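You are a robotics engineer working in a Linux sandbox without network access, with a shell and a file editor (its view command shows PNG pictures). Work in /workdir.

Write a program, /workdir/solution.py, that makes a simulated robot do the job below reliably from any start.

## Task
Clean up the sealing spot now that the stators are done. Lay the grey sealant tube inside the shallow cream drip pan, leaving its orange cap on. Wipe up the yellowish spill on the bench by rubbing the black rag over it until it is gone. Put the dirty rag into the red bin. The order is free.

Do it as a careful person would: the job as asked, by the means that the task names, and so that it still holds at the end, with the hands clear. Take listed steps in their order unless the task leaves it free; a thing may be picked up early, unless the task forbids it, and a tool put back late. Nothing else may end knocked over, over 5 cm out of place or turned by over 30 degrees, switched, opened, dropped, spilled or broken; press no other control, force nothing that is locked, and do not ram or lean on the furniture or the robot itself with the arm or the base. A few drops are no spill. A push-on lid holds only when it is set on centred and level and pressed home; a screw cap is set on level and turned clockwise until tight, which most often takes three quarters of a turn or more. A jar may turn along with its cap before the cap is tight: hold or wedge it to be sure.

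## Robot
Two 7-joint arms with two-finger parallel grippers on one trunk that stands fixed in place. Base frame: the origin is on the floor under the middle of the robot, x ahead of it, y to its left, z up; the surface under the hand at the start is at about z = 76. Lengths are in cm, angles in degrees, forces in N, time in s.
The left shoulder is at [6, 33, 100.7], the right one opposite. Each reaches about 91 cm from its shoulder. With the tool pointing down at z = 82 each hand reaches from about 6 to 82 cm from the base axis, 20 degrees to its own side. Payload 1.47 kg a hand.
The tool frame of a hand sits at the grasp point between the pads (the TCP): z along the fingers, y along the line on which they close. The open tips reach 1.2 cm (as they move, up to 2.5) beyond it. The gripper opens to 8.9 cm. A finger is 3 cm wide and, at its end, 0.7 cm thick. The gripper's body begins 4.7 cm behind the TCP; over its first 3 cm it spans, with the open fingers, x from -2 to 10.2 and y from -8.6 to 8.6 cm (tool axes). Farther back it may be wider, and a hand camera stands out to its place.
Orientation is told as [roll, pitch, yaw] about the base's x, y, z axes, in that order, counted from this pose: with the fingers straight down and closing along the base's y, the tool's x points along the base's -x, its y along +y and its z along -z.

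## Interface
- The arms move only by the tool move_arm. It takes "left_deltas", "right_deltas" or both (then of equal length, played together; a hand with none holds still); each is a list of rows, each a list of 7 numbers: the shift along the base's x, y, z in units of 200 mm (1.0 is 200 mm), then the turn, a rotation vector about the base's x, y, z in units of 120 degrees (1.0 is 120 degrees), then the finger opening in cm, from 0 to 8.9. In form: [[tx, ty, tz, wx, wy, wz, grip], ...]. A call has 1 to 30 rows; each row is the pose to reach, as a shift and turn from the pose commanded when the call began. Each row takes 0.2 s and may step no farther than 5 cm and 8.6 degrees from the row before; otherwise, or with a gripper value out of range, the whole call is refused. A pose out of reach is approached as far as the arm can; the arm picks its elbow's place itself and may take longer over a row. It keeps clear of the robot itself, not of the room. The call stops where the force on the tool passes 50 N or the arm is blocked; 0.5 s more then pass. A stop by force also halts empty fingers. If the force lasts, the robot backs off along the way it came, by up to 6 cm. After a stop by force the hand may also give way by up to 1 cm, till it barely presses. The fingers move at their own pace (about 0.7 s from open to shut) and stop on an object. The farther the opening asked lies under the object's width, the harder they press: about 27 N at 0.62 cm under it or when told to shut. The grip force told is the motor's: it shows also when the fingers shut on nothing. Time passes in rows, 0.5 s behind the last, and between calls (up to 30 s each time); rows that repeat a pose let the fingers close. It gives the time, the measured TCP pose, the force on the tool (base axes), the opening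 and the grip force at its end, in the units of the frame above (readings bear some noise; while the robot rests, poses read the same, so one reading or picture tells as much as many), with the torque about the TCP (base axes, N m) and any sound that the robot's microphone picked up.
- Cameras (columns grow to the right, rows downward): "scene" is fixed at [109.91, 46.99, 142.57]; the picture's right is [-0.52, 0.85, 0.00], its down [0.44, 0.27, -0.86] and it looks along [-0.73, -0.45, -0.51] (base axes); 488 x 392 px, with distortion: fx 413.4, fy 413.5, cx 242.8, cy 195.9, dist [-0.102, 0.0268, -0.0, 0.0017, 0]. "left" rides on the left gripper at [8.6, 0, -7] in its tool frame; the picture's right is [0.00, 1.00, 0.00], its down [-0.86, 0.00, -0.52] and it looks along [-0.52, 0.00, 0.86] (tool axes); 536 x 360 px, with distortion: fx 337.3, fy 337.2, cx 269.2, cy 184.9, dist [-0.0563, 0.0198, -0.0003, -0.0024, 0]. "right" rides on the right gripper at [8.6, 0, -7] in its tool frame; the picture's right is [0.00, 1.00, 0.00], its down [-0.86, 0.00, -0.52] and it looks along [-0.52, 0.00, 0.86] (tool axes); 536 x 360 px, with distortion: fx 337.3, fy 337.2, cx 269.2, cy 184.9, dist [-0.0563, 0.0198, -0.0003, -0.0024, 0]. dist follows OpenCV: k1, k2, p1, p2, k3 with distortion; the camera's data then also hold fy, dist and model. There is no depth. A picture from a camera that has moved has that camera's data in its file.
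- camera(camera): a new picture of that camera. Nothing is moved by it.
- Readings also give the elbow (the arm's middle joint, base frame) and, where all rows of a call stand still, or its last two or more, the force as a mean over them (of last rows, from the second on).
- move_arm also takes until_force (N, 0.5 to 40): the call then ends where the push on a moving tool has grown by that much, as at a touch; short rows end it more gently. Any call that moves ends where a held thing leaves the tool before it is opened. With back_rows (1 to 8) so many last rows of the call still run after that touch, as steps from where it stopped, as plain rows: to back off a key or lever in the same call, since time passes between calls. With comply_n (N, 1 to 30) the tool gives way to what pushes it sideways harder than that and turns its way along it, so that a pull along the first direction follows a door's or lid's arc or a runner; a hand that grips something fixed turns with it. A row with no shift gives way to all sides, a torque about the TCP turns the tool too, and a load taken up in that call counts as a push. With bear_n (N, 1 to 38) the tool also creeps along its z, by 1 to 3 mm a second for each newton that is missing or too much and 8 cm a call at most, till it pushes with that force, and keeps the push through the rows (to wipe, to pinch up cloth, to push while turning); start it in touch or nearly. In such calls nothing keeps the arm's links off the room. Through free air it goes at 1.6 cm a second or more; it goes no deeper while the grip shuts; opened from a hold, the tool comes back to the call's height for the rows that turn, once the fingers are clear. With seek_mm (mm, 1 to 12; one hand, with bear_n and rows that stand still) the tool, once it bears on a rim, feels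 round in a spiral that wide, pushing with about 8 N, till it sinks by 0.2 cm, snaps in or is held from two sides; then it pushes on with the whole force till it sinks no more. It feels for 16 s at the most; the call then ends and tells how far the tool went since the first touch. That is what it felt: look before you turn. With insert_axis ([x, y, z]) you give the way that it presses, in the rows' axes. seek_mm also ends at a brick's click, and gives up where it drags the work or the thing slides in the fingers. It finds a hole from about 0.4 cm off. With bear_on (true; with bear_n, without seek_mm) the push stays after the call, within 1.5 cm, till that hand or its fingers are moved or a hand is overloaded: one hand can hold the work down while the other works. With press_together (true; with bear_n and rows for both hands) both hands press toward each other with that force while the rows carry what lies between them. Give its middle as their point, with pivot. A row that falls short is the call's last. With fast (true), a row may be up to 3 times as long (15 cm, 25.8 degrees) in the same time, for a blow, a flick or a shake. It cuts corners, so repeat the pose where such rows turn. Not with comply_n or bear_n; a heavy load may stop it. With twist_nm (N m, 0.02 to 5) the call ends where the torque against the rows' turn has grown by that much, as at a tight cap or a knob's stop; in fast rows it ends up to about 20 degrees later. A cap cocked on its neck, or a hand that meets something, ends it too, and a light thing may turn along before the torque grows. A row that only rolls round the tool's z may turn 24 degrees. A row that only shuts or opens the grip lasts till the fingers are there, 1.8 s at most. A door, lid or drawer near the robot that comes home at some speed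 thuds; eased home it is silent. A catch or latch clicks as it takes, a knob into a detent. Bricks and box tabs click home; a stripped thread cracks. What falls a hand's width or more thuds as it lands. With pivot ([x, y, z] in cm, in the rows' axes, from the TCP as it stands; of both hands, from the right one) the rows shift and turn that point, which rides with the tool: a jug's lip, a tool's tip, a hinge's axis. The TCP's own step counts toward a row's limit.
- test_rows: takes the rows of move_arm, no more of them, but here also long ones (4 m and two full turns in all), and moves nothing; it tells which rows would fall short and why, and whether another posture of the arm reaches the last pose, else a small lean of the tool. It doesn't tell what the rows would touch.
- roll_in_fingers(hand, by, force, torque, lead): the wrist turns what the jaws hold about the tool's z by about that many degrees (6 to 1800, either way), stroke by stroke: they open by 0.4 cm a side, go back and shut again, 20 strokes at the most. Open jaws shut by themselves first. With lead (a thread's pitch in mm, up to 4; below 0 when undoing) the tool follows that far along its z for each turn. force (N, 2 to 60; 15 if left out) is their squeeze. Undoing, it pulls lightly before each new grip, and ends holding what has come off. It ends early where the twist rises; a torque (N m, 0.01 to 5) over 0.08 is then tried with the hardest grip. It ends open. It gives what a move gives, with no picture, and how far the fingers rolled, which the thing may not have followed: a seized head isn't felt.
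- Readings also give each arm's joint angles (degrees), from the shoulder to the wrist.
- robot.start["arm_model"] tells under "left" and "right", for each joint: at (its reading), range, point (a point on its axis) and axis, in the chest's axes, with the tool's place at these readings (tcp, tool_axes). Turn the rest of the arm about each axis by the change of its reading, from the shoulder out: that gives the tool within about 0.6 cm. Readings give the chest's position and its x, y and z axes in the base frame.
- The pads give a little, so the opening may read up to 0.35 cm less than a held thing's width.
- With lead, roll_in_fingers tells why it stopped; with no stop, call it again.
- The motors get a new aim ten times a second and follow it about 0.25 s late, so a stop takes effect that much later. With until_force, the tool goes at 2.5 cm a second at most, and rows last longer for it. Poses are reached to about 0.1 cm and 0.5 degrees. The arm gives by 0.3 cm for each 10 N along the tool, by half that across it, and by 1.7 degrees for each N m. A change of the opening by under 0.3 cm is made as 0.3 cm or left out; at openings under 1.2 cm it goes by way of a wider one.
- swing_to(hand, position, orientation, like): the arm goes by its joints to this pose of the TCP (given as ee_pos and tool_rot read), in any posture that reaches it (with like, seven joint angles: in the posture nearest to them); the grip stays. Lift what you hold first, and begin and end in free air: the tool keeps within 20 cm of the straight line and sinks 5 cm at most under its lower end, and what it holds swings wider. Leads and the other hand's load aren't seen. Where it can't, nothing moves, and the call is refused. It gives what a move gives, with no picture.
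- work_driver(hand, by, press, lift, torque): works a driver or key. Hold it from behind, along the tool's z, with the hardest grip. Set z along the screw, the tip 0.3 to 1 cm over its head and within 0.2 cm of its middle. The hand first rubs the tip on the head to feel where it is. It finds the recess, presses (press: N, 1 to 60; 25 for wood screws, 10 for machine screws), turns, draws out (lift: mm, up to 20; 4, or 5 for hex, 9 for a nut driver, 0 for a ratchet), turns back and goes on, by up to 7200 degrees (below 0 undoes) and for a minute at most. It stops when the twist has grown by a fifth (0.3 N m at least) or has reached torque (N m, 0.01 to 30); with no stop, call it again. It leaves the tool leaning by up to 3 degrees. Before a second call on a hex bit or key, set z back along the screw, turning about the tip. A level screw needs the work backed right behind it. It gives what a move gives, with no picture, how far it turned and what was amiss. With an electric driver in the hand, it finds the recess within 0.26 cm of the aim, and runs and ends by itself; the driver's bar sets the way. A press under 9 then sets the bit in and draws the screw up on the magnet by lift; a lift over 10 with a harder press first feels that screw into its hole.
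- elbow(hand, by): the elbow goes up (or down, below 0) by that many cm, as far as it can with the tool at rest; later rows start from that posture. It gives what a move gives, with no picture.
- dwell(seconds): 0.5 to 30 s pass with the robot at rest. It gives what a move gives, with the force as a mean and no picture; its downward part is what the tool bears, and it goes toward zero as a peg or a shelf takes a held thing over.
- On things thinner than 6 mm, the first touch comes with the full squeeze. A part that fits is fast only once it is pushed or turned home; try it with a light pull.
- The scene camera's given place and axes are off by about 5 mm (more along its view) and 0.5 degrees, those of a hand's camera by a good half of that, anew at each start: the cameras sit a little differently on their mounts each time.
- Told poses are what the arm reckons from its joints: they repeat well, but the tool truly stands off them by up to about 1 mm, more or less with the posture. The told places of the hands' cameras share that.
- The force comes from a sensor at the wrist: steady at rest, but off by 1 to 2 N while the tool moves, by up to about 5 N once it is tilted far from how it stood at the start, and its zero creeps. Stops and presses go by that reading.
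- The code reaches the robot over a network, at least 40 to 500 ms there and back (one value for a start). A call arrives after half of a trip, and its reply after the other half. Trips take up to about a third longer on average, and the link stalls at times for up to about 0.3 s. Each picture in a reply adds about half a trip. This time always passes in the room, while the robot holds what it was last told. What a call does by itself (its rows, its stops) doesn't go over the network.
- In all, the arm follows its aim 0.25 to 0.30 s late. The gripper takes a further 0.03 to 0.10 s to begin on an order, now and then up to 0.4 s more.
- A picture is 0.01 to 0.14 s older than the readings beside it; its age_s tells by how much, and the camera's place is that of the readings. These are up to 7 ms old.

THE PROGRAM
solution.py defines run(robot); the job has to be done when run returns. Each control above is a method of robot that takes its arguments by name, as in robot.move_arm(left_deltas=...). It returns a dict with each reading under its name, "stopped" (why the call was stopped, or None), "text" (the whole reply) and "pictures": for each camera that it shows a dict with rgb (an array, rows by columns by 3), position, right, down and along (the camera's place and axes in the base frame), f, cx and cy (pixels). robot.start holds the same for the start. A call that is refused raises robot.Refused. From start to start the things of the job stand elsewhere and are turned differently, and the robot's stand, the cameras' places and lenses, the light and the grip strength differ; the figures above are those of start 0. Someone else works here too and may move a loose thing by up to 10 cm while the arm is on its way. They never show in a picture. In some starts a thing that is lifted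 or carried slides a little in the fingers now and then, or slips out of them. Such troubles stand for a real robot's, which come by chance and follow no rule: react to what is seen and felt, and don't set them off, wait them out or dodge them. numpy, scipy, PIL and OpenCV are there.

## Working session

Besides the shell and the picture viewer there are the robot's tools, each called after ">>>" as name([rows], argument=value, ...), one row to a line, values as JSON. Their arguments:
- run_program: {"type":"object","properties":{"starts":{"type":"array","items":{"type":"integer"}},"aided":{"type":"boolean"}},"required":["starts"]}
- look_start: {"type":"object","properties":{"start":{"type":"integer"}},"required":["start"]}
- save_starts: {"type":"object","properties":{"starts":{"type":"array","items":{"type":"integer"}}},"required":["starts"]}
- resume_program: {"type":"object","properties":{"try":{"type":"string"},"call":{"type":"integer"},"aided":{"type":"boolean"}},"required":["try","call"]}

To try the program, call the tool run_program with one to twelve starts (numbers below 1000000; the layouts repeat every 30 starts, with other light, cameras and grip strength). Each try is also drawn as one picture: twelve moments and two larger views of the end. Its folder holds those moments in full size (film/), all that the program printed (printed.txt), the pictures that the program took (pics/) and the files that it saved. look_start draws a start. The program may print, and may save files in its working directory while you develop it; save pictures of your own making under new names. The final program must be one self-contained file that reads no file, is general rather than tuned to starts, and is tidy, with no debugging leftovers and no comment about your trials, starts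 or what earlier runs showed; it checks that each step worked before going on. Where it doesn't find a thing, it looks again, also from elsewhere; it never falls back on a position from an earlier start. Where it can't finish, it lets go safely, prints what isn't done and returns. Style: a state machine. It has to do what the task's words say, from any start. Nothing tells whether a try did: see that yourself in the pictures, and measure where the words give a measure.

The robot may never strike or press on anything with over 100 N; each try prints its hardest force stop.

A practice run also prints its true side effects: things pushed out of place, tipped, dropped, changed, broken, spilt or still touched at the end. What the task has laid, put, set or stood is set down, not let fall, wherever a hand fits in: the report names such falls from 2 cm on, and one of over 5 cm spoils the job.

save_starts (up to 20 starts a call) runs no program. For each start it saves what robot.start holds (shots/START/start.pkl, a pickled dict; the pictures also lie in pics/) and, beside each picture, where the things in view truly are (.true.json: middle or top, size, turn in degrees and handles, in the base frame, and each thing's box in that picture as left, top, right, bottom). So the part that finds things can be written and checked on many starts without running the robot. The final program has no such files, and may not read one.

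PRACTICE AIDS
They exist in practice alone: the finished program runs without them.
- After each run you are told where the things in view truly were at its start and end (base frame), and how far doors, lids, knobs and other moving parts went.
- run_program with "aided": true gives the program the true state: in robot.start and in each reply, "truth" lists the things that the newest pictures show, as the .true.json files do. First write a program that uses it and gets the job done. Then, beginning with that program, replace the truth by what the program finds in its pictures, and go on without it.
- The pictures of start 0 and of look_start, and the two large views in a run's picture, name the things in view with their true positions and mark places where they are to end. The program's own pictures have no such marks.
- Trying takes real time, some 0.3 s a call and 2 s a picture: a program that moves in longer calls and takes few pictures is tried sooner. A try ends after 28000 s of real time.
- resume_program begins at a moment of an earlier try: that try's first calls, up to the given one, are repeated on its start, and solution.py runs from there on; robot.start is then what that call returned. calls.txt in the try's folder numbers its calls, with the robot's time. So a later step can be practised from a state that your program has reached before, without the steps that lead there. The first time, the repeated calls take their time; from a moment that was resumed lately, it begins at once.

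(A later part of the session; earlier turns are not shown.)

```bash
cd /workdir && cat build.sh && cat src/a_head.py && cat src/d_job.py
```

```text
#!/bin/bash
cd /workdir
cat src/a_head.py src/b_vision.py src/c_robot.py src/d_job.py > clean.py
cp clean.py vis.py
if [ "$1" = final ]; then cp clean.py solution.py; else cat clean.py src/e_debug.py $2 > solution.py; fi
python3 -c "import ast;ast.parse(open('solution.py').read())" && python3 -m pyflakes clean.py 2>/dev/null; awk 'length>120{print FILENAME": "FNR" too long"}' clean.py; wc -l clean.py
"""Clean up the sealing spot.

The sealant tube is laid into the drip pan, the spill is rubbed away with the rag, and the rag is set down in
the red bin. Everything is found in the pictures, and each step is checked before the next one begins.

Lengths are in cm, angles in degrees and forces in N, all in the base frame.
"""
from collections import Counter
from dataclasses import dataclass
from enum import Enum, auto

import cv2
import numpy as np
from scipy.spatial.transform import Rotation

# ---------------------------------------------------------------------------------------------- the things

BENCH_Z = 76.0
PAN_SIZE = np.array([23.5, 20.0])
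PAN_HEIGHT = 1.6
PAN_FLOOR = 0.45
BIN_SIZE = np.array([22.0, 17.0])
BIN_FOOT = np.array([21.0, 16.0])
BIN_HEIGHT = 7.5
TUBE_LENGTH = 17.2
TUBE_TAIL_WIDTH = 3.8
TUBE_CAP_AT = 6.6           # places along the tube, from its middle toward the cap
TUBE_GRIP_AT = 1.5
TUBE_BAND_AT = -3.3
TUBE_WIDTHS = (2.1, 3.4)    # openings that the jaws may read while they hold it
TUBE_WEIGHT_LIMIT = 1.6     # any more, and something else hangs in the jaws too
RAG_WIDTHS = (0.1, 1.9)     # and with a fold of the rag between them

# ---------------------------------------------------------------------------------------------- the robot

SHOULDER = {"left": np.array([6.0, 33.0]), "right": np.array([6.0, -33.0])}
SIDE = {"left": 1.0, "right": -1.0}
OTHER = {"left": "right", "right": "left"}
FINGERS_DOWN = Rotation.from_matrix(np.diag([-1.0, 1.0, -1.0]))
CAMERA_IN_TOOL = np.array([8.6, 0.0, -7.0])
CAMERA_LEAN = 31.0          # with this lean a hand's camera looks straight down
OPEN = 8.9
TIP = 2.5                   # how far the shut fingers reach beyond the TCP
ROWS_PER_CALL = 30
WORK_POSTURE = [25.0, -15.0, 0.0, 120.0, -20.0, 50.0, 35.0]      # elbow up, every joint far from its ends
PARK_POSTURE = [60.0, -55.0, -40.0, 95.0, -30.0, 110.0, -160.0]

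# ---------------------------------------------------------------------------------------------- the method

UPRIGHT_REACH = 69.0        # from a shoulder, with the fingers straight down on the bench
EASY_REACH = 60.0           # the same at any height in use
LOOKOUTS = [(52.0, 12.0, 48.0), (50.0, -8.0, 40.0), (50.0, 32.0, 44.0), (64.0, 10.0, 40.0), (42.0, 10.0, 36.0)]
SWING_Z = BENCH_Z + 28.0
TRAVEL_Z = BENCH_Z + 16.0
TUBE_OPENINGS = (5.2, 4.2)  # the second one is for tight places
TUBE_SQUEEZE = 1.8
TUBE_GRIP_Z = BENCH_Z + 2.85
TUBE_HIGH_GRIP_Z = BENCH_Z + PAN_HEIGHT + TIP + 0.1     # the tips pass over the pan's rim
TUBE_ROOM = np.array([4.4, 7.6])    # what the fingers need, along the tube and across it
TUBE_LIFT = 4.0
TUBE_SLANT = 35.0           # to the pan's long side, which leaves the most room all round
RAG_OPENING = 6.5
RAG_CARRY_Z = BENCH_Z + 13.0
RIM_CARRY_Z = BENCH_Z + 20.0
BIN_RELEASE_Z = BENCH_Z + 4.2
RELEASE_OPENING = 4.5
WIPE_FORCE = 10.0
LANE = 1.1
OVERRUN = 2.0               # how far the strokes go beyond the spill
MAX_SETBACKS = 8            # for each part of the job
MAX_VISITS = 20             # for each state


class Trouble(Exception):
    """A step did not work out."""


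# ---------------------------------------------------------------------------------------------- geometry

def unit(angle):
    return np.array([np.cos(np.radians(angle)), np.sin(np.radians(angle))])


def bearing(vector):
    return float(np.degrees(np.arctan2(vector[1], vector[0])))


def fold(angle, around=0.0):
    """The direction of the same undirected line that lies within 90 degrees of `around`."""
    return (angle - around + 90.0) % 180.0 - 90.0 + around


def distance(a, b):
    return float(np.linalg.norm(np.subtract(a, b)))


def at(xy, z):
    return np.array([xy[0], xy[1], z], float)


def box(*ranges):
    """All the points that have one coordinate from each of the three ranges."""
    return np.stack(np.meshgrid(*ranges), axis=-1).reshape(-1, 3)


def attitude(facing, lean=0.0):
    """Tool turn with the camera's side toward `facing` and the fingers leaning that way by `lean`."""
    return Rotation.from_euler("xyz", [0.0, lean, facing + 180.0], degrees=True)


@dataclass
class Pose:
    """A tool pose. The turn is counted from the fingers straight down."""
    position: np.ndarray
    turn: Rotation

    def lifted(self, z):
        return Pose(at(self.position, z), self.turn)

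    def points(self, in_tool):
        return self.position + (self.turn * FINGERS_DOWN).apply(in_tool)


@dataclass
class Place:
    """Where a thing lies: its middle and the direction of its long axis."""
    xy: np.ndarray
    yaw: float

    def point(self, along, across=0.0):
        return self.xy + np.multiply.outer(along, unit(self.yaw)) + np.multiply.outer(across, unit(self.yaw + 90))

    def local(self, points):
        return (np.asarray(points) - self.xy) @ np.array([unit(self.yaw), unit(self.yaw + 90)]).T

    def outside(self, points, size):
        """How far the points lie outside a rectangle of this size at this place (below 0: inside)."""
        return (np.abs(self.local(points)) - np.asarray(size) / 2).max(axis=-1)

    def agrees(self, other, shift, turn):
        return distance(self.xy, other.xy) < shift and abs(fold(self.yaw - other.yaw)) < turn


@dataclass
class Patch(Place):
    """A flat, shapeless thing: its place, the points that it covers and how deep inside it each one lies."""
    points: np.ndarray
    depths: np.ndarray
    area: float


# ---------------------------------------------------------------------------------------------- planning

def tube_lies_in(tube, pan):
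    outline = tube.point(np.array([-0.5, -0.5, 0.5]) * TUBE_LENGTH, np.array([-0.5, 0.5, 0.0]) * TUBE_TAIL_WIDTH)
    return pan.outside(outline, PAN_SIZE).max() < -0.7


def rim_of(pan):
    along, across = np.meshgrid(*np.linspace(-PAN_SIZE / 2, PAN_SIZE / 2, 61).T)
    points = pan.point(along.ravel(), across.ravel())
    return points[pan.outside(points, PAN_SIZE) > -0.5]


def in_fingers_way(tube, points):
    """How far to the tube's left those of the points lie that the fingers would meet as they take it."""
    jaws = Place(tube.point(TUBE_GRIP_AT), tube.yaw)
    return jaws.local(points[jaws.outside(points, TUBE_ROOM) < 0])[:, 1]


def pinch_place(rag, facing, bin_place, pan, tube):
    """Where to pinch the rag: near its middle, facing about as wished, and clear of the bin, pan and tube."""
    half = RAG_OPENING / 2 + 4.2
    body = np.array([-2.0, -2.0, 2.0, 2.0, 10.5, 10.5]), np.array([-half, half, -half, half, -2.5, 2.5])
    tips = np.tile([-1.5, 1.5], 3), np.repeat([-0.5, 0.0, 0.5], 2) * RAG_OPENING

    def room(place, size, points):
        edge = place.outside(points, size) if place else np.array([np.inf])
        return max(edge.min(), -edge.max() - 0.5)

    def cost(place):
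        off_cloth = np.linalg.norm(place.point(*tips)[:, None] - rag.points[::3], axis=-1).min(axis=1).mean()
        cramped = (max(0.0, 1.2 - room(bin_place, BIN_SIZE, place.point(*body)))
                   + max(0.0, 1.5 - room(pan, PAN_SIZE, place.point(*tips)))
                   + max(0.0, 1.0 - room(tube, (TUBE_LENGTH, TUBE_TAIL_WIDTH), place.point(*tips))))
        return distance(place.xy, rag.xy) + abs(fold(place.yaw - facing)) / 30 + 2 * off_cloth + 5 * cramped

    inner = rag.points[rag.depths > min(1.5, 0.7 * rag.depths.max())]
    return min((Place(xy, fold(facing + turn)) for xy in inner[::max(1, len(inner) // 120)]
                for turn in (0, 20, -20, 45, -45, 90)), key=cost)


def rim_pinch_place(rag, bin_place):
    """Where to pinch a rag that hangs over the bin's rim: on the rim, closing along it."""
    edge = np.abs(bin_place.outside(rag.points, BIN_SIZE) + 0.3)
    on_rim = rag.points[edge < edge.min() + 0.4]
    xy = on_rim[np.linalg.norm(on_rim - on_rim.mean(axis=0), axis=1).argmin()]
    along, across = np.abs(bin_place.local(xy)) - BIN_SIZE / 2
    return Place(xy, fold(bin_place.yaw + (0.0 if along > across else 90.0)))


def lanes(points, stroke, margin, pan):
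    """Strokes to and fro over the points, lane by lane across them and back, kept off the pan."""
    frame = Place(points.mean(axis=0), stroke)
    low, high = frame.local(points).min(axis=0) - margin, frame.local(points).max(axis=0) + margin
    across = np.linspace(low[1], high[1], int(np.ceil((high[1] - low[1]) / LANE)) + 1)
    ends = np.array([low[0] - OVERRUN, high[0] + OVERRUN])
    way = [frame.point(along, offset) for k, offset in enumerate([*across, *across[::-1]])
           for along in (ends if k % 2 == 0 else ends[::-1])]
    return [keep_off(xy, pan, PAN_SIZE, 2.0) for xy in way]


def keep_off(xy, place, size, gap):
    """The nearest point that lies at least `gap` outside the rectangle, if that has been seen."""
    if place is None:
        return xy
    local = place.local(xy)
    side = int(np.argmax(np.abs(local) - size / 2))
    local[side] = np.copysign(max(abs(local[side]), size[side] / 2 + gap), local[side])
    return place.point(*local)


# ---------------------------------------------------------------------------------------------- the job

class Part(Enum):
    TUBE = "laying the tube in the drip pan"
    SPILL = "wiping up the spill"
    RAG = "putting the rag into the red bin"


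class Lying(Enum):
    IN_BIN = auto()
    ON_RIM = auto()
    ELSEWHERE = auto()


class State(Enum):
    PREPARE = auto()
    CHOOSE = auto()
    SEEK_TUBE = auto()
    APPROACH_TUBE = auto()
    FREE_TUBE = auto()
    TAKE_TUBE = auto()
    LAY_TUBE = auto()
    SEEK_SPILL = auto()
    SEEK_RAG = auto()
    TAKE_RAG = auto()
    WIPE = auto()
    CHECK_SPILL = auto()
    BIN_RAG = auto()
    SET_DOWN = auto()
    REVIEW = auto()
    RECOVER = auto()
    FINISH = auto()
    END = auto()


class Job:
    """The state machine. Each state is the method of the same name, which returns the next state."""

    def __init__(self, robot):
        self.rig = Rig(robot)
        self.hand = None            # the working hand; the other one is parked
        self.load = None            # what it holds: Part.TUBE, Part.RAG or None
        self.taken_from = None      # the pose in which the load was picked up
        self.part = Part.TUBE
        self.done, self.reviewed = set(), False
        self.setbacks, self.visits = Counter(), Counter()
        self.tube = self.pan = self.rag = self.bin = self.spill = self.watch = None
        self.pinch = self.residue = self.rag_home = None
        self.bin_views = []
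        self.hand_over = self.on_rim = False
        self.tare = self.sidestep = 0.0
        self.pinch_z = BENCH_Z
        self.clean_checks = 0
        self.last_view = None

    def run(self):
        state = State.PREPARE
        while state is not State.END:
            self.visits[state] += 1
            try:
                if self.visits[state] > MAX_VISITS and state not in (State.CHOOSE, State.RECOVER):
                    raise Trouble("tried too often")
                state = getattr(self, state.name.lower())()
            except (Trouble, self.rig.robot.Refused) as trouble:
                print(f"{state.name}: {trouble}")
                self.setbacks[self.part] += 1
                hopeless = sum(self.setbacks.values()) > (len(Part) + 1) * MAX_SETBACKS
                state = State.END if state is State.FINISH else State.FINISH if hopeless else State.RECOVER
        for part in Part:
            print(f"{'Done' if part in self.done else 'NOT done'}: {part.value}")

    # ------------------------------------------------------------------ overall states

    def prepare(self):
        """Parks one hand and takes a first look over the bench with the other."""
        self.rig.move("left", parking("left"))
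        self.employ("right")
        view = self.rig.look("right")
        self.tube, self.pan, self.rag = find_tube(view), find_pan(view), find_rag(view)
        self.spill = find_spill(view, self.pan)
        return State.CHOOSE

    def choose(self):
        pending = [part for part in Part if part not in self.done and self.setbacks[part] < MAX_SETBACKS]
        self.part = pending[0] if pending else None
        if self.load is not None:
            if self.part is None or (self.part is Part.TUBE) != (self.load is Part.TUBE):
                return State.SET_DOWN
            return {Part.TUBE: State.LAY_TUBE, Part.SPILL: State.WIPE, Part.RAG: State.BIN_RAG}[self.part]
        if self.part is None:
            return State.FINISH if self.reviewed or self.setbacks[None] > 1 else State.REVIEW
        if self.part is Part.TUBE:
            return State.SEEK_TUBE
        return State.SEEK_SPILL if self.part is Part.SPILL and self.watch is None else State.SEEK_RAG

    def review(self):
        """Looks at the earlier results once more, with the hand empty, and reopens any part that doesn't hold."""
        results = {}
        if Part.SPILL in self.done:
            self.employ(self.nearer_hand(self.spill.xy))
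            self.rig.travel(self.hand, overlook(self.spill.xy, 30.0), OPEN)
            _, self.residue = self.watch.inspect([self.rig.look(self.hand)])
            results[Part.SPILL] = len(self.residue) == 0
        if Part.TUBE in self.done:
            self.locate_tube_and_pan()
            results[Part.TUBE] = tube_lies_in(self.tube, self.pan)
        failed = {part for part, good in results.items() if not good}
        self.done -= failed
        self.setbacks.update(failed)
        self.reviewed = not failed
        return State.CHOOSE

    def recover(self):
        """Finds out whether the hand still holds its load; if not, it opens and goes back up."""
        if self.hand is None:
            return State.PREPARE
        self.rig.reading = self.rig.robot.dwell(seconds=0.5)
        if self.load is not None and not self.holds_load():
            self.load = None
        if self.load is None:
            self.release()
            self.rig.swing(self.hand, self.lookouts(self.hand)[0], WORK_POSTURE)
        return State.CHOOSE

    def set_down(self):
        """Lays the load back on the bench, for the other hand or because its part is given up."""
        spot, level = self.taken_from, self.taken_from.position[2] + TUBE_LIFT
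        if self.load is Part.RAG:
            xy = keep_off(keep_off(self.rag_home, self.pan, PAN_SIZE, 6.0), self.bin, BIN_SIZE, 10.0)
            spot, level = Pose(at(xy, BENCH_Z + TIP + 1.0), attitude(0.0)), RIM_CARRY_Z
            self.rag = Place(xy, 0.0)
        self.rig.rise(self.hand, level)
        self.rig.move(self.hand, spot.lifted(level), spot.lifted(spot.position[2] + TUBE_LIFT), step=3.0)
        self.rig.touch(self.hand, spot.position[2], 3.0)
< truncated lines 364-426 >
...h and lays it slantwise in the middle of the pan."""
        hand = self.hand
        level, floor_z = self.taken_from.position[2] + TUBE_LIFT, TUBE_GRIP_Z + PAN_FLOOR
        self.rig.rise(hand, level, step=1.5)
        self.follow_pan()
        self.rig.move(hand, self.pose_over_pan(level), step=2.5)
        if self.follow_pan():
            return State.LAY_TUBE
        self.rig.touch(hand, floor_z - 1.0, 3.0)
        if self.follow_pan():
            return State.LAY_TUBE
        if self.rig.height(hand) > floor_z + 0.6:
            self.rig.touch(hand, floor_z, 8.0)
        self.check_held()
        self.release()
        self.tube = self.pan        # where to look for it now
        return State.SEEK_TUBE

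    def over_tube(self, z):
        return Pose(at(self.tube.point(TUBE_GRIP_AT), z), attitude(fold(self.tube.yaw)))

    def straddle_tube(self, z):
        """Lowers the fingers on either side of the barrel, to z or to just above what they meet."""
        for opening in TUBE_OPENINGS:
            self.rig.move(self.hand, self.over_tube(BENCH_Z + 6.0), grip=opening)
            if not self.rig.touch(self.hand, z, 4.0):
                return
        if self.rig.height(self.hand) > z + 1.6:
            raise Trouble("the fingers met something above the tube")
        self.rig.withdraw(self.hand, 0.25)

    def pose_over_pan(self, z):
        """The tube lies across the arm's direction, so that the hand can lean about it to reach a far pan."""
        outward = bearing(self.pan.xy - SHOULDER[self.hand])
        facing = max((fold(self.pan.yaw + slant) for slant in (-TUBE_SLANT, TUBE_SLANT)),
                     key=lambda yaw: abs(fold(yaw - outward)))
        ahead = TUBE_GRIP_AT if abs(self.tube.yaw - fold(self.tube.yaw)) < 90 else -TUBE_GRIP_AT
        for lean, short in ((0.0, 0.0), (0.0, 1.5), (12.0, 1.5), (22.0, 1.5), (30.0, 2.0)):
            roll = Rotation.from_rotvec(at(unit(fold(facing, outward - 90.0)), 0.0) * lean, degrees=True)
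            xy = self.pan.xy + ahead * unit(facing) - short * unit(outward)
            if self.rig.reaches(self.hand, Pose(at(xy + unit(outward), z), roll * attitude(facing))):
                return Pose(at(xy, z), roll * attitude(facing))
        raise Trouble("the pan is out of reach")

    # ------------------------------------------------------------------ the spill

    def seek_spill(self):
        """Looks at the spill from close by and remembers the bench round it."""
        self.spill = self.look_closely("the spill", lambda view: find_spill(view, self.pan), self.spill, 30.0)
        self.watch = SpillWatch(self.last_view, self.spill, self.pan)
        self.residue = self.spill.points
        return State.CHOOSE

    def wipe(self):
        """Rubs the rag over the whole of the spill's place and over any smears beside it."""
        hand = self.hand
        if distance(self.spill.xy, SHOULDER[hand]) > UPRIGHT_REACH:
            return State.SET_DOWN
        self.follow_pan()
        way = lanes(np.concatenate([self.spill.points, self.residue]), self.watch.stroke,
                    0.5 * self.clean_checks, self.pan)
        turn = attitude(self.watch.stroke)
        self.carry(Pose(at(self.spill.xy, RAG_CARRY_Z), turn))
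        self.check_held()
        self.rig.move(hand, Pose(at(self.spill.xy, BENCH_Z + 5.5), turn), step=2.5)
        if not self.rig.touch(hand, BENCH_Z + 1.0, 5.0) or self.rig.height(hand) > BENCH_Z + TIP + 1.5:
            raise Trouble("the rag did not meet the bench where it should")
        self.rig.rub(hand, [*way, self.spill.xy], WIPE_FORCE)
        self.rig.rise(hand, RAG_CARRY_Z, step=2.5)
        self.check_held()
        return State.CHECK_SPILL

    def check_spill(self):
        """Looks past the rag at the wiped place. It counts as clean once two rounds in a row left nothing."""
        views, shown = [], 0.0
        for offset, height in (((-5.0, 15.0), 28.0), ((-5.0, 21.0), 30.0), ((3.0, 15.0), 30.0)):
            self.rig.move(self.hand, overlook(self.spill.xy + np.multiply(offset, (1, -SIDE[self.hand])), height))
            views.append(self.rig.look(self.hand))
            shown, self.residue = self.watch.inspect(views)
            if shown > 0.9 or len(self.residue):
                break
        else:
            shown, self.residue = self.watch.inspect([*views, self.rig.look("scene")])
        self.clean_checks = 0 if len(self.residue) else self.clean_checks + 1
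        if self.clean_checks >= (2 if shown > 0.9 else 4):
            self.done.add(Part.SPILL)
        return State.CHOOSE

    # ------------------------------------------------------------------ the rag

    def seek_rag(self):
        """Finds the rag, at the bin or on the bench, and plans where to pinch it."""
        where = self.rag_at_bin()
        if where is Lying.ELSEWHERE or (where is Lying.IN_BIN and self.part is Part.SPILL):
            near = self.rag and self.rag.xy
            self.rag = self.look_closely("the rag", lambda view: find_rag(view, near), self.rag, 36.0)
            if self.bin.outside(self.rag.points, BIN_SIZE).min() < 0.0:
                where = self.rag_at_bin()
        if where is Lying.IN_BIN and self.part is Part.RAG:
            self.done.add(Part.RAG)
            return State.CHOOSE
        self.done.discard(Part.RAG)
        if where is Lying.ON_RIM:
            self.pinch, self.pinch_z = rim_pinch_place(self.rag, self.bin), BENCH_Z + BIN_HEIGHT
        else:
            facing = self.rag.yaw + 90.0 * (self.visits[State.TAKE_RAG] % 3 == 2)
            self.pinch, self.pinch_z = pinch_place(self.rag, facing, self.bin, self.pan, self.tube), BENCH_Z
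        if self.rag_home is None:
            self.rag_home = self.rag.xy
        self.employ(self.hand_for_rag())
        return State.TAKE_RAG

    def take_rag(self):
        """Sets the open fingers on the rag and draws them shut over the surface, which gathers a fold."""
        hand = self.hand
        self.rig.travel(hand, Pose(at(self.pinch.xy, self.pinch_z + 7.5), attitude(self.pinch.yaw)), RAG_OPENING)
        self.follow_rag()
        if not self.rig.touch(hand, self.pinch_z + 0.5, 4.0) or self.rig.height(hand) > self.pinch_z + 4.0:
            raise Trouble("the fingers did not meet the rag where they should")
        self.follow_rag()
        self.rig.set_grip(hand, 0.0, rows=7, bear_n=4.0)
        self.load, self.taken_from = Part.RAG, self.rig.pose(hand)
        self.check_held()
        self.rig.rise(hand, self.pinch_z + RAG_CARRY_Z - BENCH_Z, step=2.0)
        self.check_held()
        return State.CHOOSE

    def bin_rag(self):
        """Lowers the rag into the middle of the bin, looking at the bin on the way, and lets go on its floor."""
        hand = self.hand
        self.follow_bin()
        turn = self.turn_for_bin()
        if turn is None:
            if hand == self.nearer_hand(self.bin.xy):
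                raise Trouble("the bin is out of reach")
            self.hand_over = True
            return State.SET_DOWN
        over_bin = Pose(at(self.bin.xy, RIM_CARRY_Z), turn)
        self.rig.rise(hand, RIM_CARRY_Z)
        self.carry(over_bin)
        self.check_held()
        for z in (BENCH_Z + 16.0, BENCH_Z + 11.0):
            if self.follow_bin():
                return State.BIN_RAG
            self.rig.move(hand, over_bin.lifted(z), step=2.0)
        if self.follow_bin():
            return State.BIN_RAG
        self.rig.touch(hand, BIN_RELEASE_Z, 4.0)
        if self.follow_bin():
            return State.BIN_RAG
        if self.rig.height(hand) > BIN_RELEASE_Z + 2.0:
            raise Trouble("the hand met something above the bin's floor")
        self.release()
        self.rag = self.bin         # where to look for it now
        return State.SEEK_RAG

    # ------------------------------------------------------------------ hands

    @staticmethod
    def nearer_hand(xy):
        return min(SIDE, key=lambda hand: distance(xy, SHOULDER[hand]))

    def hand_for_rag(self):
        """The hand that should take the rag: the one that can use it, if it gets at it."""
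        if self.part is Part.SPILL:
            wanted = self.nearer_hand(self.spill.xy)
        else:
            wanted = self.nearer_hand(self.bin.xy) if self.hand_over else self.hand
        return wanted if distance(self.pinch.xy, SHOULDER[wanted]) < UPRIGHT_REACH else OTHER[wanted]

    def employ(self, hand):
        """Makes this the working hand, high over its side of the bench, and parks the other."""
        if hand != self.hand:
            if self.hand is not None:
                self.rig.swing(self.hand, parking(self.hand), PARK_POSTURE)
            self.rig.swing(hand, self.lookouts(hand)[0], WORK_POSTURE)
            self.hand = hand

    def holds_load(self):
        least, most = TUBE_WIDTHS if self.load is Part.TUBE else RAG_WIDTHS
        return least < self.rig.opening(self.hand) < most

    def check_held(self):
        if not self.holds_load():
            raise Trouble(f"the {self.load.name.lower()} is not in the hand")

    def release(self):
        """Opens the fingers a little and draws them out of whatever they held."""
        self.rig.set_grip(self.hand, max(self.rig.grip[self.hand], RELEASE_OPENING), rows=3)
        self.load = None
        self.rig.withdraw(self.hand, 3.5)
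        self.rig.rise(self.hand, RIM_CARRY_Z, step=2.5)

    def carry(self, goal):
        """Takes the hanging rag to the goal, passing in front of the pan and not over it."""
        here = self.rig.pose(self.hand).position
        way = [goal]
        if self.pan and self.pan.outside(np.linspace(here[:2], goal.position[:2], 12), PAN_SIZE).min() < 3.0:
            front = max(self.pan.xy[0] - PAN_SIZE.max() / 2 - 5.0, self.rag_home[0])
            way = [Pose(np.array([min(front, x), y, goal.position[2]]), goal.turn) for x, y, _ in (here, goal.position)]
            way.append(goal)
        self.rig.move(self.hand, *way, step=3.0)

    def turn_for_bin(self):
        """The most upright tool turn, lengthwise in the bin, with which the hand gets there; None if none does."""
        outward = bearing(self.bin.xy - SHOULDER[self.hand])
        lengthwise = fold(self.bin.yaw, outward)
        beyond = self.bin.xy + 1.5 * unit(outward)
        for lean in (0.0, 12.0, 24.0, 32.0, 40.0):
            for twist in (10.0, 25.0):
                turn = attitude(lengthwise + np.clip(outward - lengthwise, -twist, twist), lean)
                if self.rig.reaches(self.hand, *(Pose(at(beyond, z), turn) for z in (RIM_CARRY_Z, BIN_RELEASE_Z))):
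                    return turn
        return None

    # ------------------------------------------------------------------ looking

    @staticmethod
    def lookouts(hand):
        return [overlook((x, y * SIDE[hand]), height) for x, y, height in LOOKOUTS]

    def search(self, name, finder, near, height):
        """Looks for a thing from above where it was last seen, then from the lookouts."""
        poses = [overlook(near.xy, height)] if near else []
        for pose in poses + self.lookouts(self.hand):
            if self.rig.reaches(self.hand, *self.rig.route(self.hand, pose)):
                self.rig.travel(self.hand, pose, OPEN)
                self.last_view = self.rig.look(self.hand)
                found = finder(self.last_view)
                if found:
                    return found
        raise Trouble(f"can't find {name}")

    def look_closely(self, name, finder, near, height):
        """Searches for a thing and, if it was seen from aside, looks again from right above it."""
        found = self.search(name, finder, near, height)
        if distance(self.last_view.middle(), found.xy) > 6.0:
            found = self.search(name, finder, found, height)
        return found

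    def locate_tube_and_pan(self):
        """Finds both afresh, and learns from the pan by how much the scene camera is off."""
        def both(view):
            seen["the tube"] = find_tube(view) or seen["the tube"]
            seen["the pan"] = find_pan(view) or seen["the pan"]
            return all(seen.values())

        seen = {"the tube": None, "the pan": None}
        known = [place.xy for place in (self.tube, self.pan) if place]
        middle = Place(np.mean(known, axis=0), 0.0) if known else None
        if middle:
            self.employ(self.nearer_hand(middle.xy))
        self.search("the tube and the pan", both, middle, 42.0)
        self.tube, self.pan = seen.values()
        from_scene = find_pan(self.rig.look("scene"), self.pan)
        if from_scene and from_scene.agrees(self.pan, 4.0, 6.0):
            self.rig.scene_error += from_scene.xy - self.pan.xy

    def follow_tube(self):
        view = self.rig.look(self.hand)
        seen = find_tube(view, self.tube)
        if seen and seen.agrees(self.tube, 2.0, 12.0):
            self.tube = seen
        elif seen or not shows_band(view, self.tube):
            self.tube = seen or self.tube
            raise Trouble("the tube is no longer where it was")

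    def follow_rag(self):
        radius, z = (9.0, BENCH_Z + 1.2) if self.pinch_z == BENCH_Z else (2.0, self.pinch_z)
        near_pinch = self.rag.points[np.linalg.norm(self.rag.points - self.pinch.xy, axis=1) < radius]
        if dark_share(self.rig.look(self.hand), near_pinch, z) < 0.7:
            raise Trouble("the rag is no longer where it was")

    def follow_pan(self):
        """Looks at the pan again. Tells whether it has been moved."""
        if self.pan is None:
            return False
        scene = self.rig.look("scene")
        seen = find_pan(scene, self.pan) or find_pan(self.rig.look(self.hand), self.pan) or find_pan(scene)
        moved = seen is not None and not seen.agrees(self.pan, 1.2, 6.0)
        if moved:
            self.pan = seen
        return moved

    def follow_bin(self):
        """Looks at the bin again. Tells whether it has been moved."""
        views = [self.rig.look(hand) for hand in SIDE]
        seen = find_bin(views, self.bin) or find_bin([self.rig.look("scene")], self.bin)
        if seen is None and self.load is None:
            seen = self.search("the bin", lambda view: find_bin([view]), self.bin, 40.0)
        if seen is None:
            raise Trouble("can't see the bin")
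        moved = self.bin is None or not seen.agrees(self.bin, 1.8, 10.0)
        self.bin, self.bin_views = seen if moved else self.bin, views
        return moved

    def rag_at_bin(self):
        """Looks at the bin and tells how the rag lies to it."""
        self.follow_bin()
        views = sorted(self.bin_views, key=lambda view: distance(view.origin[:2], self.bin.xy))
        sights = [sight for sight in (find_rag_at_bin(view, self.bin) for view in views) if sight[0]]
        if not sights:
            return Lying.ELSEWHERE
        self.rag, hangs_over = sights[0]
        return Lying.ON_RIM if hangs_over else Lying.IN_BIN


def run(robot):
    Job(robot).run()
```

```bash
cd /workdir && sed -n 150,225p src/d_job.py; grep -n "def find_rag" -A48 src/b_vision.py; cat src/f_scen.py | head -120
```

```text
        self.tube, self.pan, self.rag = find_tube(view), find_pan(view), find_rag(view)
        self.spill = find_spill(view, self.pan)
        return State.CHOOSE

    def choose(self):
        pending = [part for part in Part if part not in self.done and self.setbacks[part] < MAX_SETBACKS]
        self.part = pending[0] if pending else None
        if self.load is not None:
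            if self.part is None or (self.part is Part.TUBE) != (self.load is Part.TUBE):
                return State.SET_DOWN
            return {Part.TUBE: State.LAY_TUBE, Part.SPILL: State.WIPE, Part.RAG: State.BIN_RAG}[self.part]
        if self.part is None:
            return State.FINISH if self.reviewed or self.setbacks[None] > 1 else State.REVIEW
        if self.part is Part.TUBE:
            return State.SEEK_TUBE
        return State.SEEK_SPILL if self.part is Part.SPILL and self.watch is None else State.SEEK_RAG

    def review(self):
        """Looks at the earlier results once more, with the hand empty, and reopens any part that doesn't hold."""
        results = {}
        if Part.SPILL in self.done:
            self.employ(self.nearer_hand(self.spill.xy))
            self.rig.travel(self.hand, overlook(self.spill.xy, 30.0), OPEN)
            _, self.residue = self.watch.inspect([self.rig.look(self.hand)])
            results[Part.SPILL] = len(self.residue) == 0
        if Part.TUBE in self.done:
            self.locate_tube_and_pan()
            results[Part.TUBE] = tube_lies_in(self.tube, self.pan)
        failed = {part for part, good in results.items() if not good}
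        self.done -= failed
        self.setbacks.update(failed)
        self.reviewed = not failed
        return State.CHOOSE

    def recover(self):
        """Finds out whether the hand still holds its load; if not, it opens and goes back up."""
        if self.hand is None:
            return State.PREPARE
        self.rig.reading = self.rig.robot.dwell(seconds=0.5)
        if self.load is not None and not self.holds_load():
            self.load = None
        if self.load is None:
            self.release()
            self.rig.swing(self.hand, self.lookouts(self.hand)[0], WORK_POSTURE)
        return State.CHOOSE

    def set_down(self):
        """Lays the load back on the bench, for the other hand or because its part is given up."""
        spot, level = self.taken_from, self.taken_from.position[2] + TUBE_LIFT
        if self.load is Part.RAG:
            xy = keep_off(keep_off(self.rag_home, self.pan, PAN_SIZE, 6.0), self.bin, BIN_SIZE, 10.0)
            spot, level = Pose(at(xy, BENCH_Z + TIP + 1.0), attitude(0.0)), RIM_CARRY_Z
            self.rag = Place(xy, 0.0)
        self.rig.rise(self.hand, level)
        self.rig.move(self.hand, spot.lifted(level), spot.lifted(spot.position[2] + TUBE_LIFT), step=3.0)
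        self.rig.touch(self.hand, spot.position[2], 3.0)
        self.release()
        return State.CHOOSE

    def finish(self):
        """Leaves the hand empty and well above the bench."""
        if self.load is not None:
            self.rig.touch(self.hand, BENCH_Z + TIP, 3.0)
            self.release()
        if self.hand is not None:
            self.rig.rise(self.hand, SWING_Z)
        return State.END

    # ------------------------------------------------------------------ the tube

    def seek_tube(self):
        self.locate_tube_and_pan()
        if tube_lies_in(self.tube, self.pan):
            self.done.add(Part.TUBE)
            return State.CHOOSE
        return State.APPROACH_TUBE
227:def find_rag(view, near=None):
228-    """The rag: a broad, evenly dark patch with the bench, the pan or the bin all round it."""
229-    plan = Plan(view, BENCH_Z + 1.2, view.middle(), 42.0, 0.25)
230-    dark = plan.grow(plan.grow(plan.is_dark() & plan.clear, -0.5), 0.5)
231-    ground = (plan.is_greyish() & (plan.light > 0.65)) | plan.is_red()
232-    best, best_score = None, 0.0
233-    for blob in plan.blobs(dark, 25.0, 380.0):
234-        patch, ring = plan.patch(blob), plan.ring(blob, 0.6, 2.0)
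235-        holes = 1 - share(blob, plan.grow(plan.grow(blob, 1.5), -1.5))
236-        framed = share(ground, ring & plan.clear)
237-        if patch.depths.max() < 1.8 or holes > 0.12 or framed < 0.55 or share(plan.clear, ring) < 0.5:
238-            continue
239-        if np.median(plan.creaminess()[blob]) < -0.3:
240-            continue
241-        score = framed * min(patch.area, 100.0) / (1 + (0 if near is None else distance(patch.xy, near) / 20))
242-        if score > best_score:
243-            best, best_score = patch, score
244-    return best
245-
246-
247-def dark_share(view, points, z):
248-    """The part of the visible points on the level z that is as dark as the rag."""
249-    plan = Plan(view, z, points.mean(axis=0), 16.0, 0.25)
250-    dark = plan.sample(plan.is_dark().astype(float), points)
251-    return float(np.nanmean(dark)) if np.isfinite(dark).any() else 0.0
252-
253-
254:def find_rag_at_bin(view, bin_place):
255-    """The rag as seen through the bin's mouth, on the level of the rim, and whether it hangs over the rim."""
256-    plan = Plan(view, BENCH_Z + BIN_HEIGHT, bin_place.xy, 22.0, 0.2)
257-    edge = bin_place.outside(plan.xy, BIN_SIZE)
258-    dark = plan.grow(plan.grow(plan.is_dark() & plan.clear & (edge < 4.0), -0.4), 0.4)
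259-    blobs = [blob for blob in plan.blobs(dark, 4.0, 500.0) if share(edge < -0.3, blob) > 0.1]
260-    if not blobs:
261-        return None, False
262-    rag = np.any(blobs, axis=0)
263-    overhang = rag & (edge > 0.8)
264-    on_bench = plan.ring(rag, 0.0, 0.5) & plan.is_greyish() & plan.clear & (edge > -1.0)
265-    return plan.patch(rag), np.count_nonzero(overhang | on_bench) * plan.cell ** 2 > 1.2
266-
267-
268-def find_bin(views, near=None):
269-    """The bin: the place at which its outline covers the red of all the views best."""
270-    evidence = [bin_evidence(view) for view in views]
271-    evidence = [item for item in evidence if item is not None]
272-    if not evidence:
273-        return None
274-    if near is None:
275-        guesses = [Place(centre, yaw) for _, _, centre in evidence for yaw in (0.0, 60.0, 120.0)]
276-    else:
277-        guesses = [near] + [Place(centre, near.yaw) for _, _, centre in evidence]
278-
279-    def cover(place):
280-        return sum(float(weights[bin_outline(view, place)].sum()) for view, weights, _ in evidence)
281-
282-    best = max((climb(cover, guess) for guess in guesses), key=cover)
283-    all_red = sum(float(weights[weights > 0].sum()) for _, weights, _ in evidence)
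284-    return Place(best.xy, fold(best.yaw, 90.0)) if cover(best) > 0.6 * all_red else None
285-
286-
287-def bin_evidence(view):
288-    """Half-size weights, above 0 on the bin's red and below 0 where something else is plain to see."""
289-    red = (view.is_red() & view.clear)[::2, ::2]
290-    count, labels, stats, centres = cv2.connectedComponentsWithStats(red.astype(np.uint8))
291-    if count < 2:
292-        return None
293-    areas = stats[1:, cv2.CC_STAT_AREA]
294-    centre = view.ground(*(2 * centres[1 + areas.argmax()]), BENCH_Z + BIN_HEIGHT / 2)
295-    pixel_area = (2 * distance(at(centre, BENCH_Z + BIN_HEIGHT), view.origin) / view.picture["f"]) ** 2
296-    if areas.max() * pixel_area < 30.0:
297-        return None
298-    red = np.isin(labels, 1 + np.flatnonzero(areas > 0.15 * areas.max()))
299-    other = (view.clear & ~view.is_dark() & ~view.is_red())[::2, ::2]
300-    return view, (red - 0.5 * other) * pixel_area, centre
301-
302-
_TABLE={np.float64(143.96): 'reopen', np.float64(68.14): 'ragontube', np.float64(120.99): 'ragontube2', np.float64(103.52): 'ragedge'}
_run0 = run
def _once(cls, name, new):
    old = getattr(cls, name)
    def g(s, *a, **k):
        setattr(cls, name, old)
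        return new(s, old, *a, **k)
    setattr(cls, name, g)
def _skip(*parts):
    def prep(s, old):
        r = old(s); s.done |= set(parts); return r
    _once(Job, 'prepare', prep)
    Job.review = lambda s: (setattr(s, 'reviewed', True), State.CHOOSE)[1]
def _drop(s, w=3.0):
    g = s.rig.grip[s.hand]
    s.rig.set_grip(s.hand, w); s.rig.set_grip(s.hand, w, rows=3)
    if s.rig.height(s.hand) < 82: s.rig.rise(s.hand, 86)
    s.rig.set_grip(s.hand, g)
    raise Trouble('injected slip')
def _drop_tube_at(fn):
    def lay(s, old):
        s.rig.rise(s.hand, 82.85, step=1.5); xy, yaw = fn(s)
        s.rig.move(s.hand, Pose(at(xy, 82.85), attitude(yaw / 2)), Pose(at(xy, 82.85), attitude(yaw)), step=2.5); _drop(s, 4.0)
    _once(Job, 'lay_tube', lay)
def _drop_rag_at(fn, state='bin_rag'):
    def f(s, old):
        s.follow_bin(); xy, z, yaw = fn(s)
        s.rig.rise(s.hand, z); s.rig.move(s.hand, Pose(at(xy, z), attitude(yaw)), step=3); _drop(s)
    _once(Job, state, f)
def run(robot):
    name = _TABLE.get(round(robot.start['pictures']['scene']['position'][0], 2), 'none')
    print('scenario', name)
    T, S, R = Part.TUBE, Part.SPILL, Part.RAG
    if name == 'tubeonly': _skip(S, R)
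    if name == 'relay':
        _skip(T, S); old = Job.turn_for_bin
        Job.turn_for_bin = lambda s: None if s.hand == 'right' else old(s)
    if name == 'tuberim': _skip(S, R); _drop_tube_at(lambda s: (s.pan.xy + [-9.5, -5.0], -25))
    if name == 'tuberim2': _skip(S, R); _drop_tube_at(lambda s: (s.pan.xy + [-6.0, -5.0], -35))
    if name == 'tubeback': _skip(S, R); _drop_tube_at(lambda s: (s.tube.xy + [0.0, -6.0], -120))
    if name == 'tubebeside': _skip(S, R); _drop_tube_at(lambda s: (s.pan.xy + [-6.0, -14.3], 0))
    if name == 'snag':
        _skip(S, R); _drop_tube_at(lambda s: (s.pan.xy + [-6.0, -14.3], 0)); _once(Job, 'free_tube', lambda s, old: State.TAKE_TUBE)
    if name == 'tubeinside': _skip(S, R); _drop_tube_at(lambda s: (s.pan.xy + [-5.0, -9.0], 0))
    if name == 'tubefront': _skip(S, R); _drop_tube_at(lambda s: (s.pan.xy + [-12.2, -9.0], -80))
    if name == 'tubeearly': _skip(S, R); _drop_tube_at(lambda s: (s.pan.xy + [-13.5, -7.5], -12))
    if name == 'reopen':
        def rv(s, old): s.done.discard(S); s.clean_checks = 1; s.rig.travel(s.hand, overlook(s.spill.xy, 30.0), OPEN); return State.CHOOSE
        def prep(s, old):
            r = old(s); s.clean_checks = 1; return r
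        _once(Job, 'prepare', prep); _once(Job, 'review', rv)
    if name == 'ragontube': _skip(S); _drop_rag_at(lambda s: (s.pan.xy + [-3, -1], 92, 0))
    if name == 'ragontube2':
        _drop_rag_at(lambda s: (s.pan.xy + [-5, 2], 90, 0), 'wipe')
    if name == 'ragedge': _skip(T, S); _drop_rag_at(lambda s: (s.rag.xy + [-6, 0], 89, 0))
    if name == 'tuberag': _skip(S, R); _drop_tube_at(lambda s: (s.rag.xy + [0.0, -7.0], -20))
    if name == 'panlean':
        _skip(S, R); old = Rig.reaches; c = [0]
        def pp(s, old_):
            return old_(s)
        old_pose = Job.pose_over_pan
        def pose(s, z):
            c[0] = 0
            def r(rig, hand, *p):
                c[0] += 1; return c[0] > 3 and old(rig, hand, *p)
            Rig.reaches = r
            try: return old_pose(s, z)
            finally: Rig.reaches = old
        Job.pose_over_pan = pose
    if name == 'panmoved':
        _skip(S, R)
        def fp(s, old): s.pan = Place(s.pan.xy + [-6, 6], s.pan.yaw + 10); return False
        _once(Job, 'follow_pan', fp)
    if name == 'ragrim': _skip(T, S); _drop_rag_at(lambda s: (s.bin.point(-11.0 * np.sign(s.bin.yaw), 0), 96, 70))
    if name == 'ragrim2': _skip(T, S); _drop_rag_at(lambda s: (s.bin.point(-13.5 * np.sign(s.bin.yaw), 0), 96, 60))
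    if name == 'ragrim3': _skip(T, S); _drop_rag_at(lambda s: (s.bin.point(-8.5 * np.sign(s.bin.yaw), 0), 96, 60))
    if name == 'ragpan': _skip(S); _drop_rag_at(lambda s: (s.pan.xy + [-10, 0], 92, 0))
    if name == 'ragwipe':
        _skip(R)
        def rub(rig, old, hand, pts, f):
            old(rig, hand, pts[:3], f); rig.set_grip(hand, 3.0); rig.rise(hand, 86); rig.set_grip(hand, 0.0); raise Trouble('injected slip')
        _once(Rig, 'rub', rub)
    if name == 'emptypinch':
        _skip(T, S)
        def take(s, old):
            s.pinch = Place(s.pinch.xy + [2, -11], 0.0); f = Job.follow_rag; Job.follow_rag = lambda s: None
            try: return old(s)
            finally: Job.follow_rag = f
        _once(Job, 'take_rag', take)
    if name == 'binmoved':
        _skip(T, S)
        def b(s, old):
            def fb(s, old2): old2(s); s.bin = Place(s.bin.xy + [4, -5], s.bin.yaw); return False
            _once(Job, 'follow_bin', fb); return old(s)
        _once(Job, 'bin_rag', b)
    _run0(robot)
```

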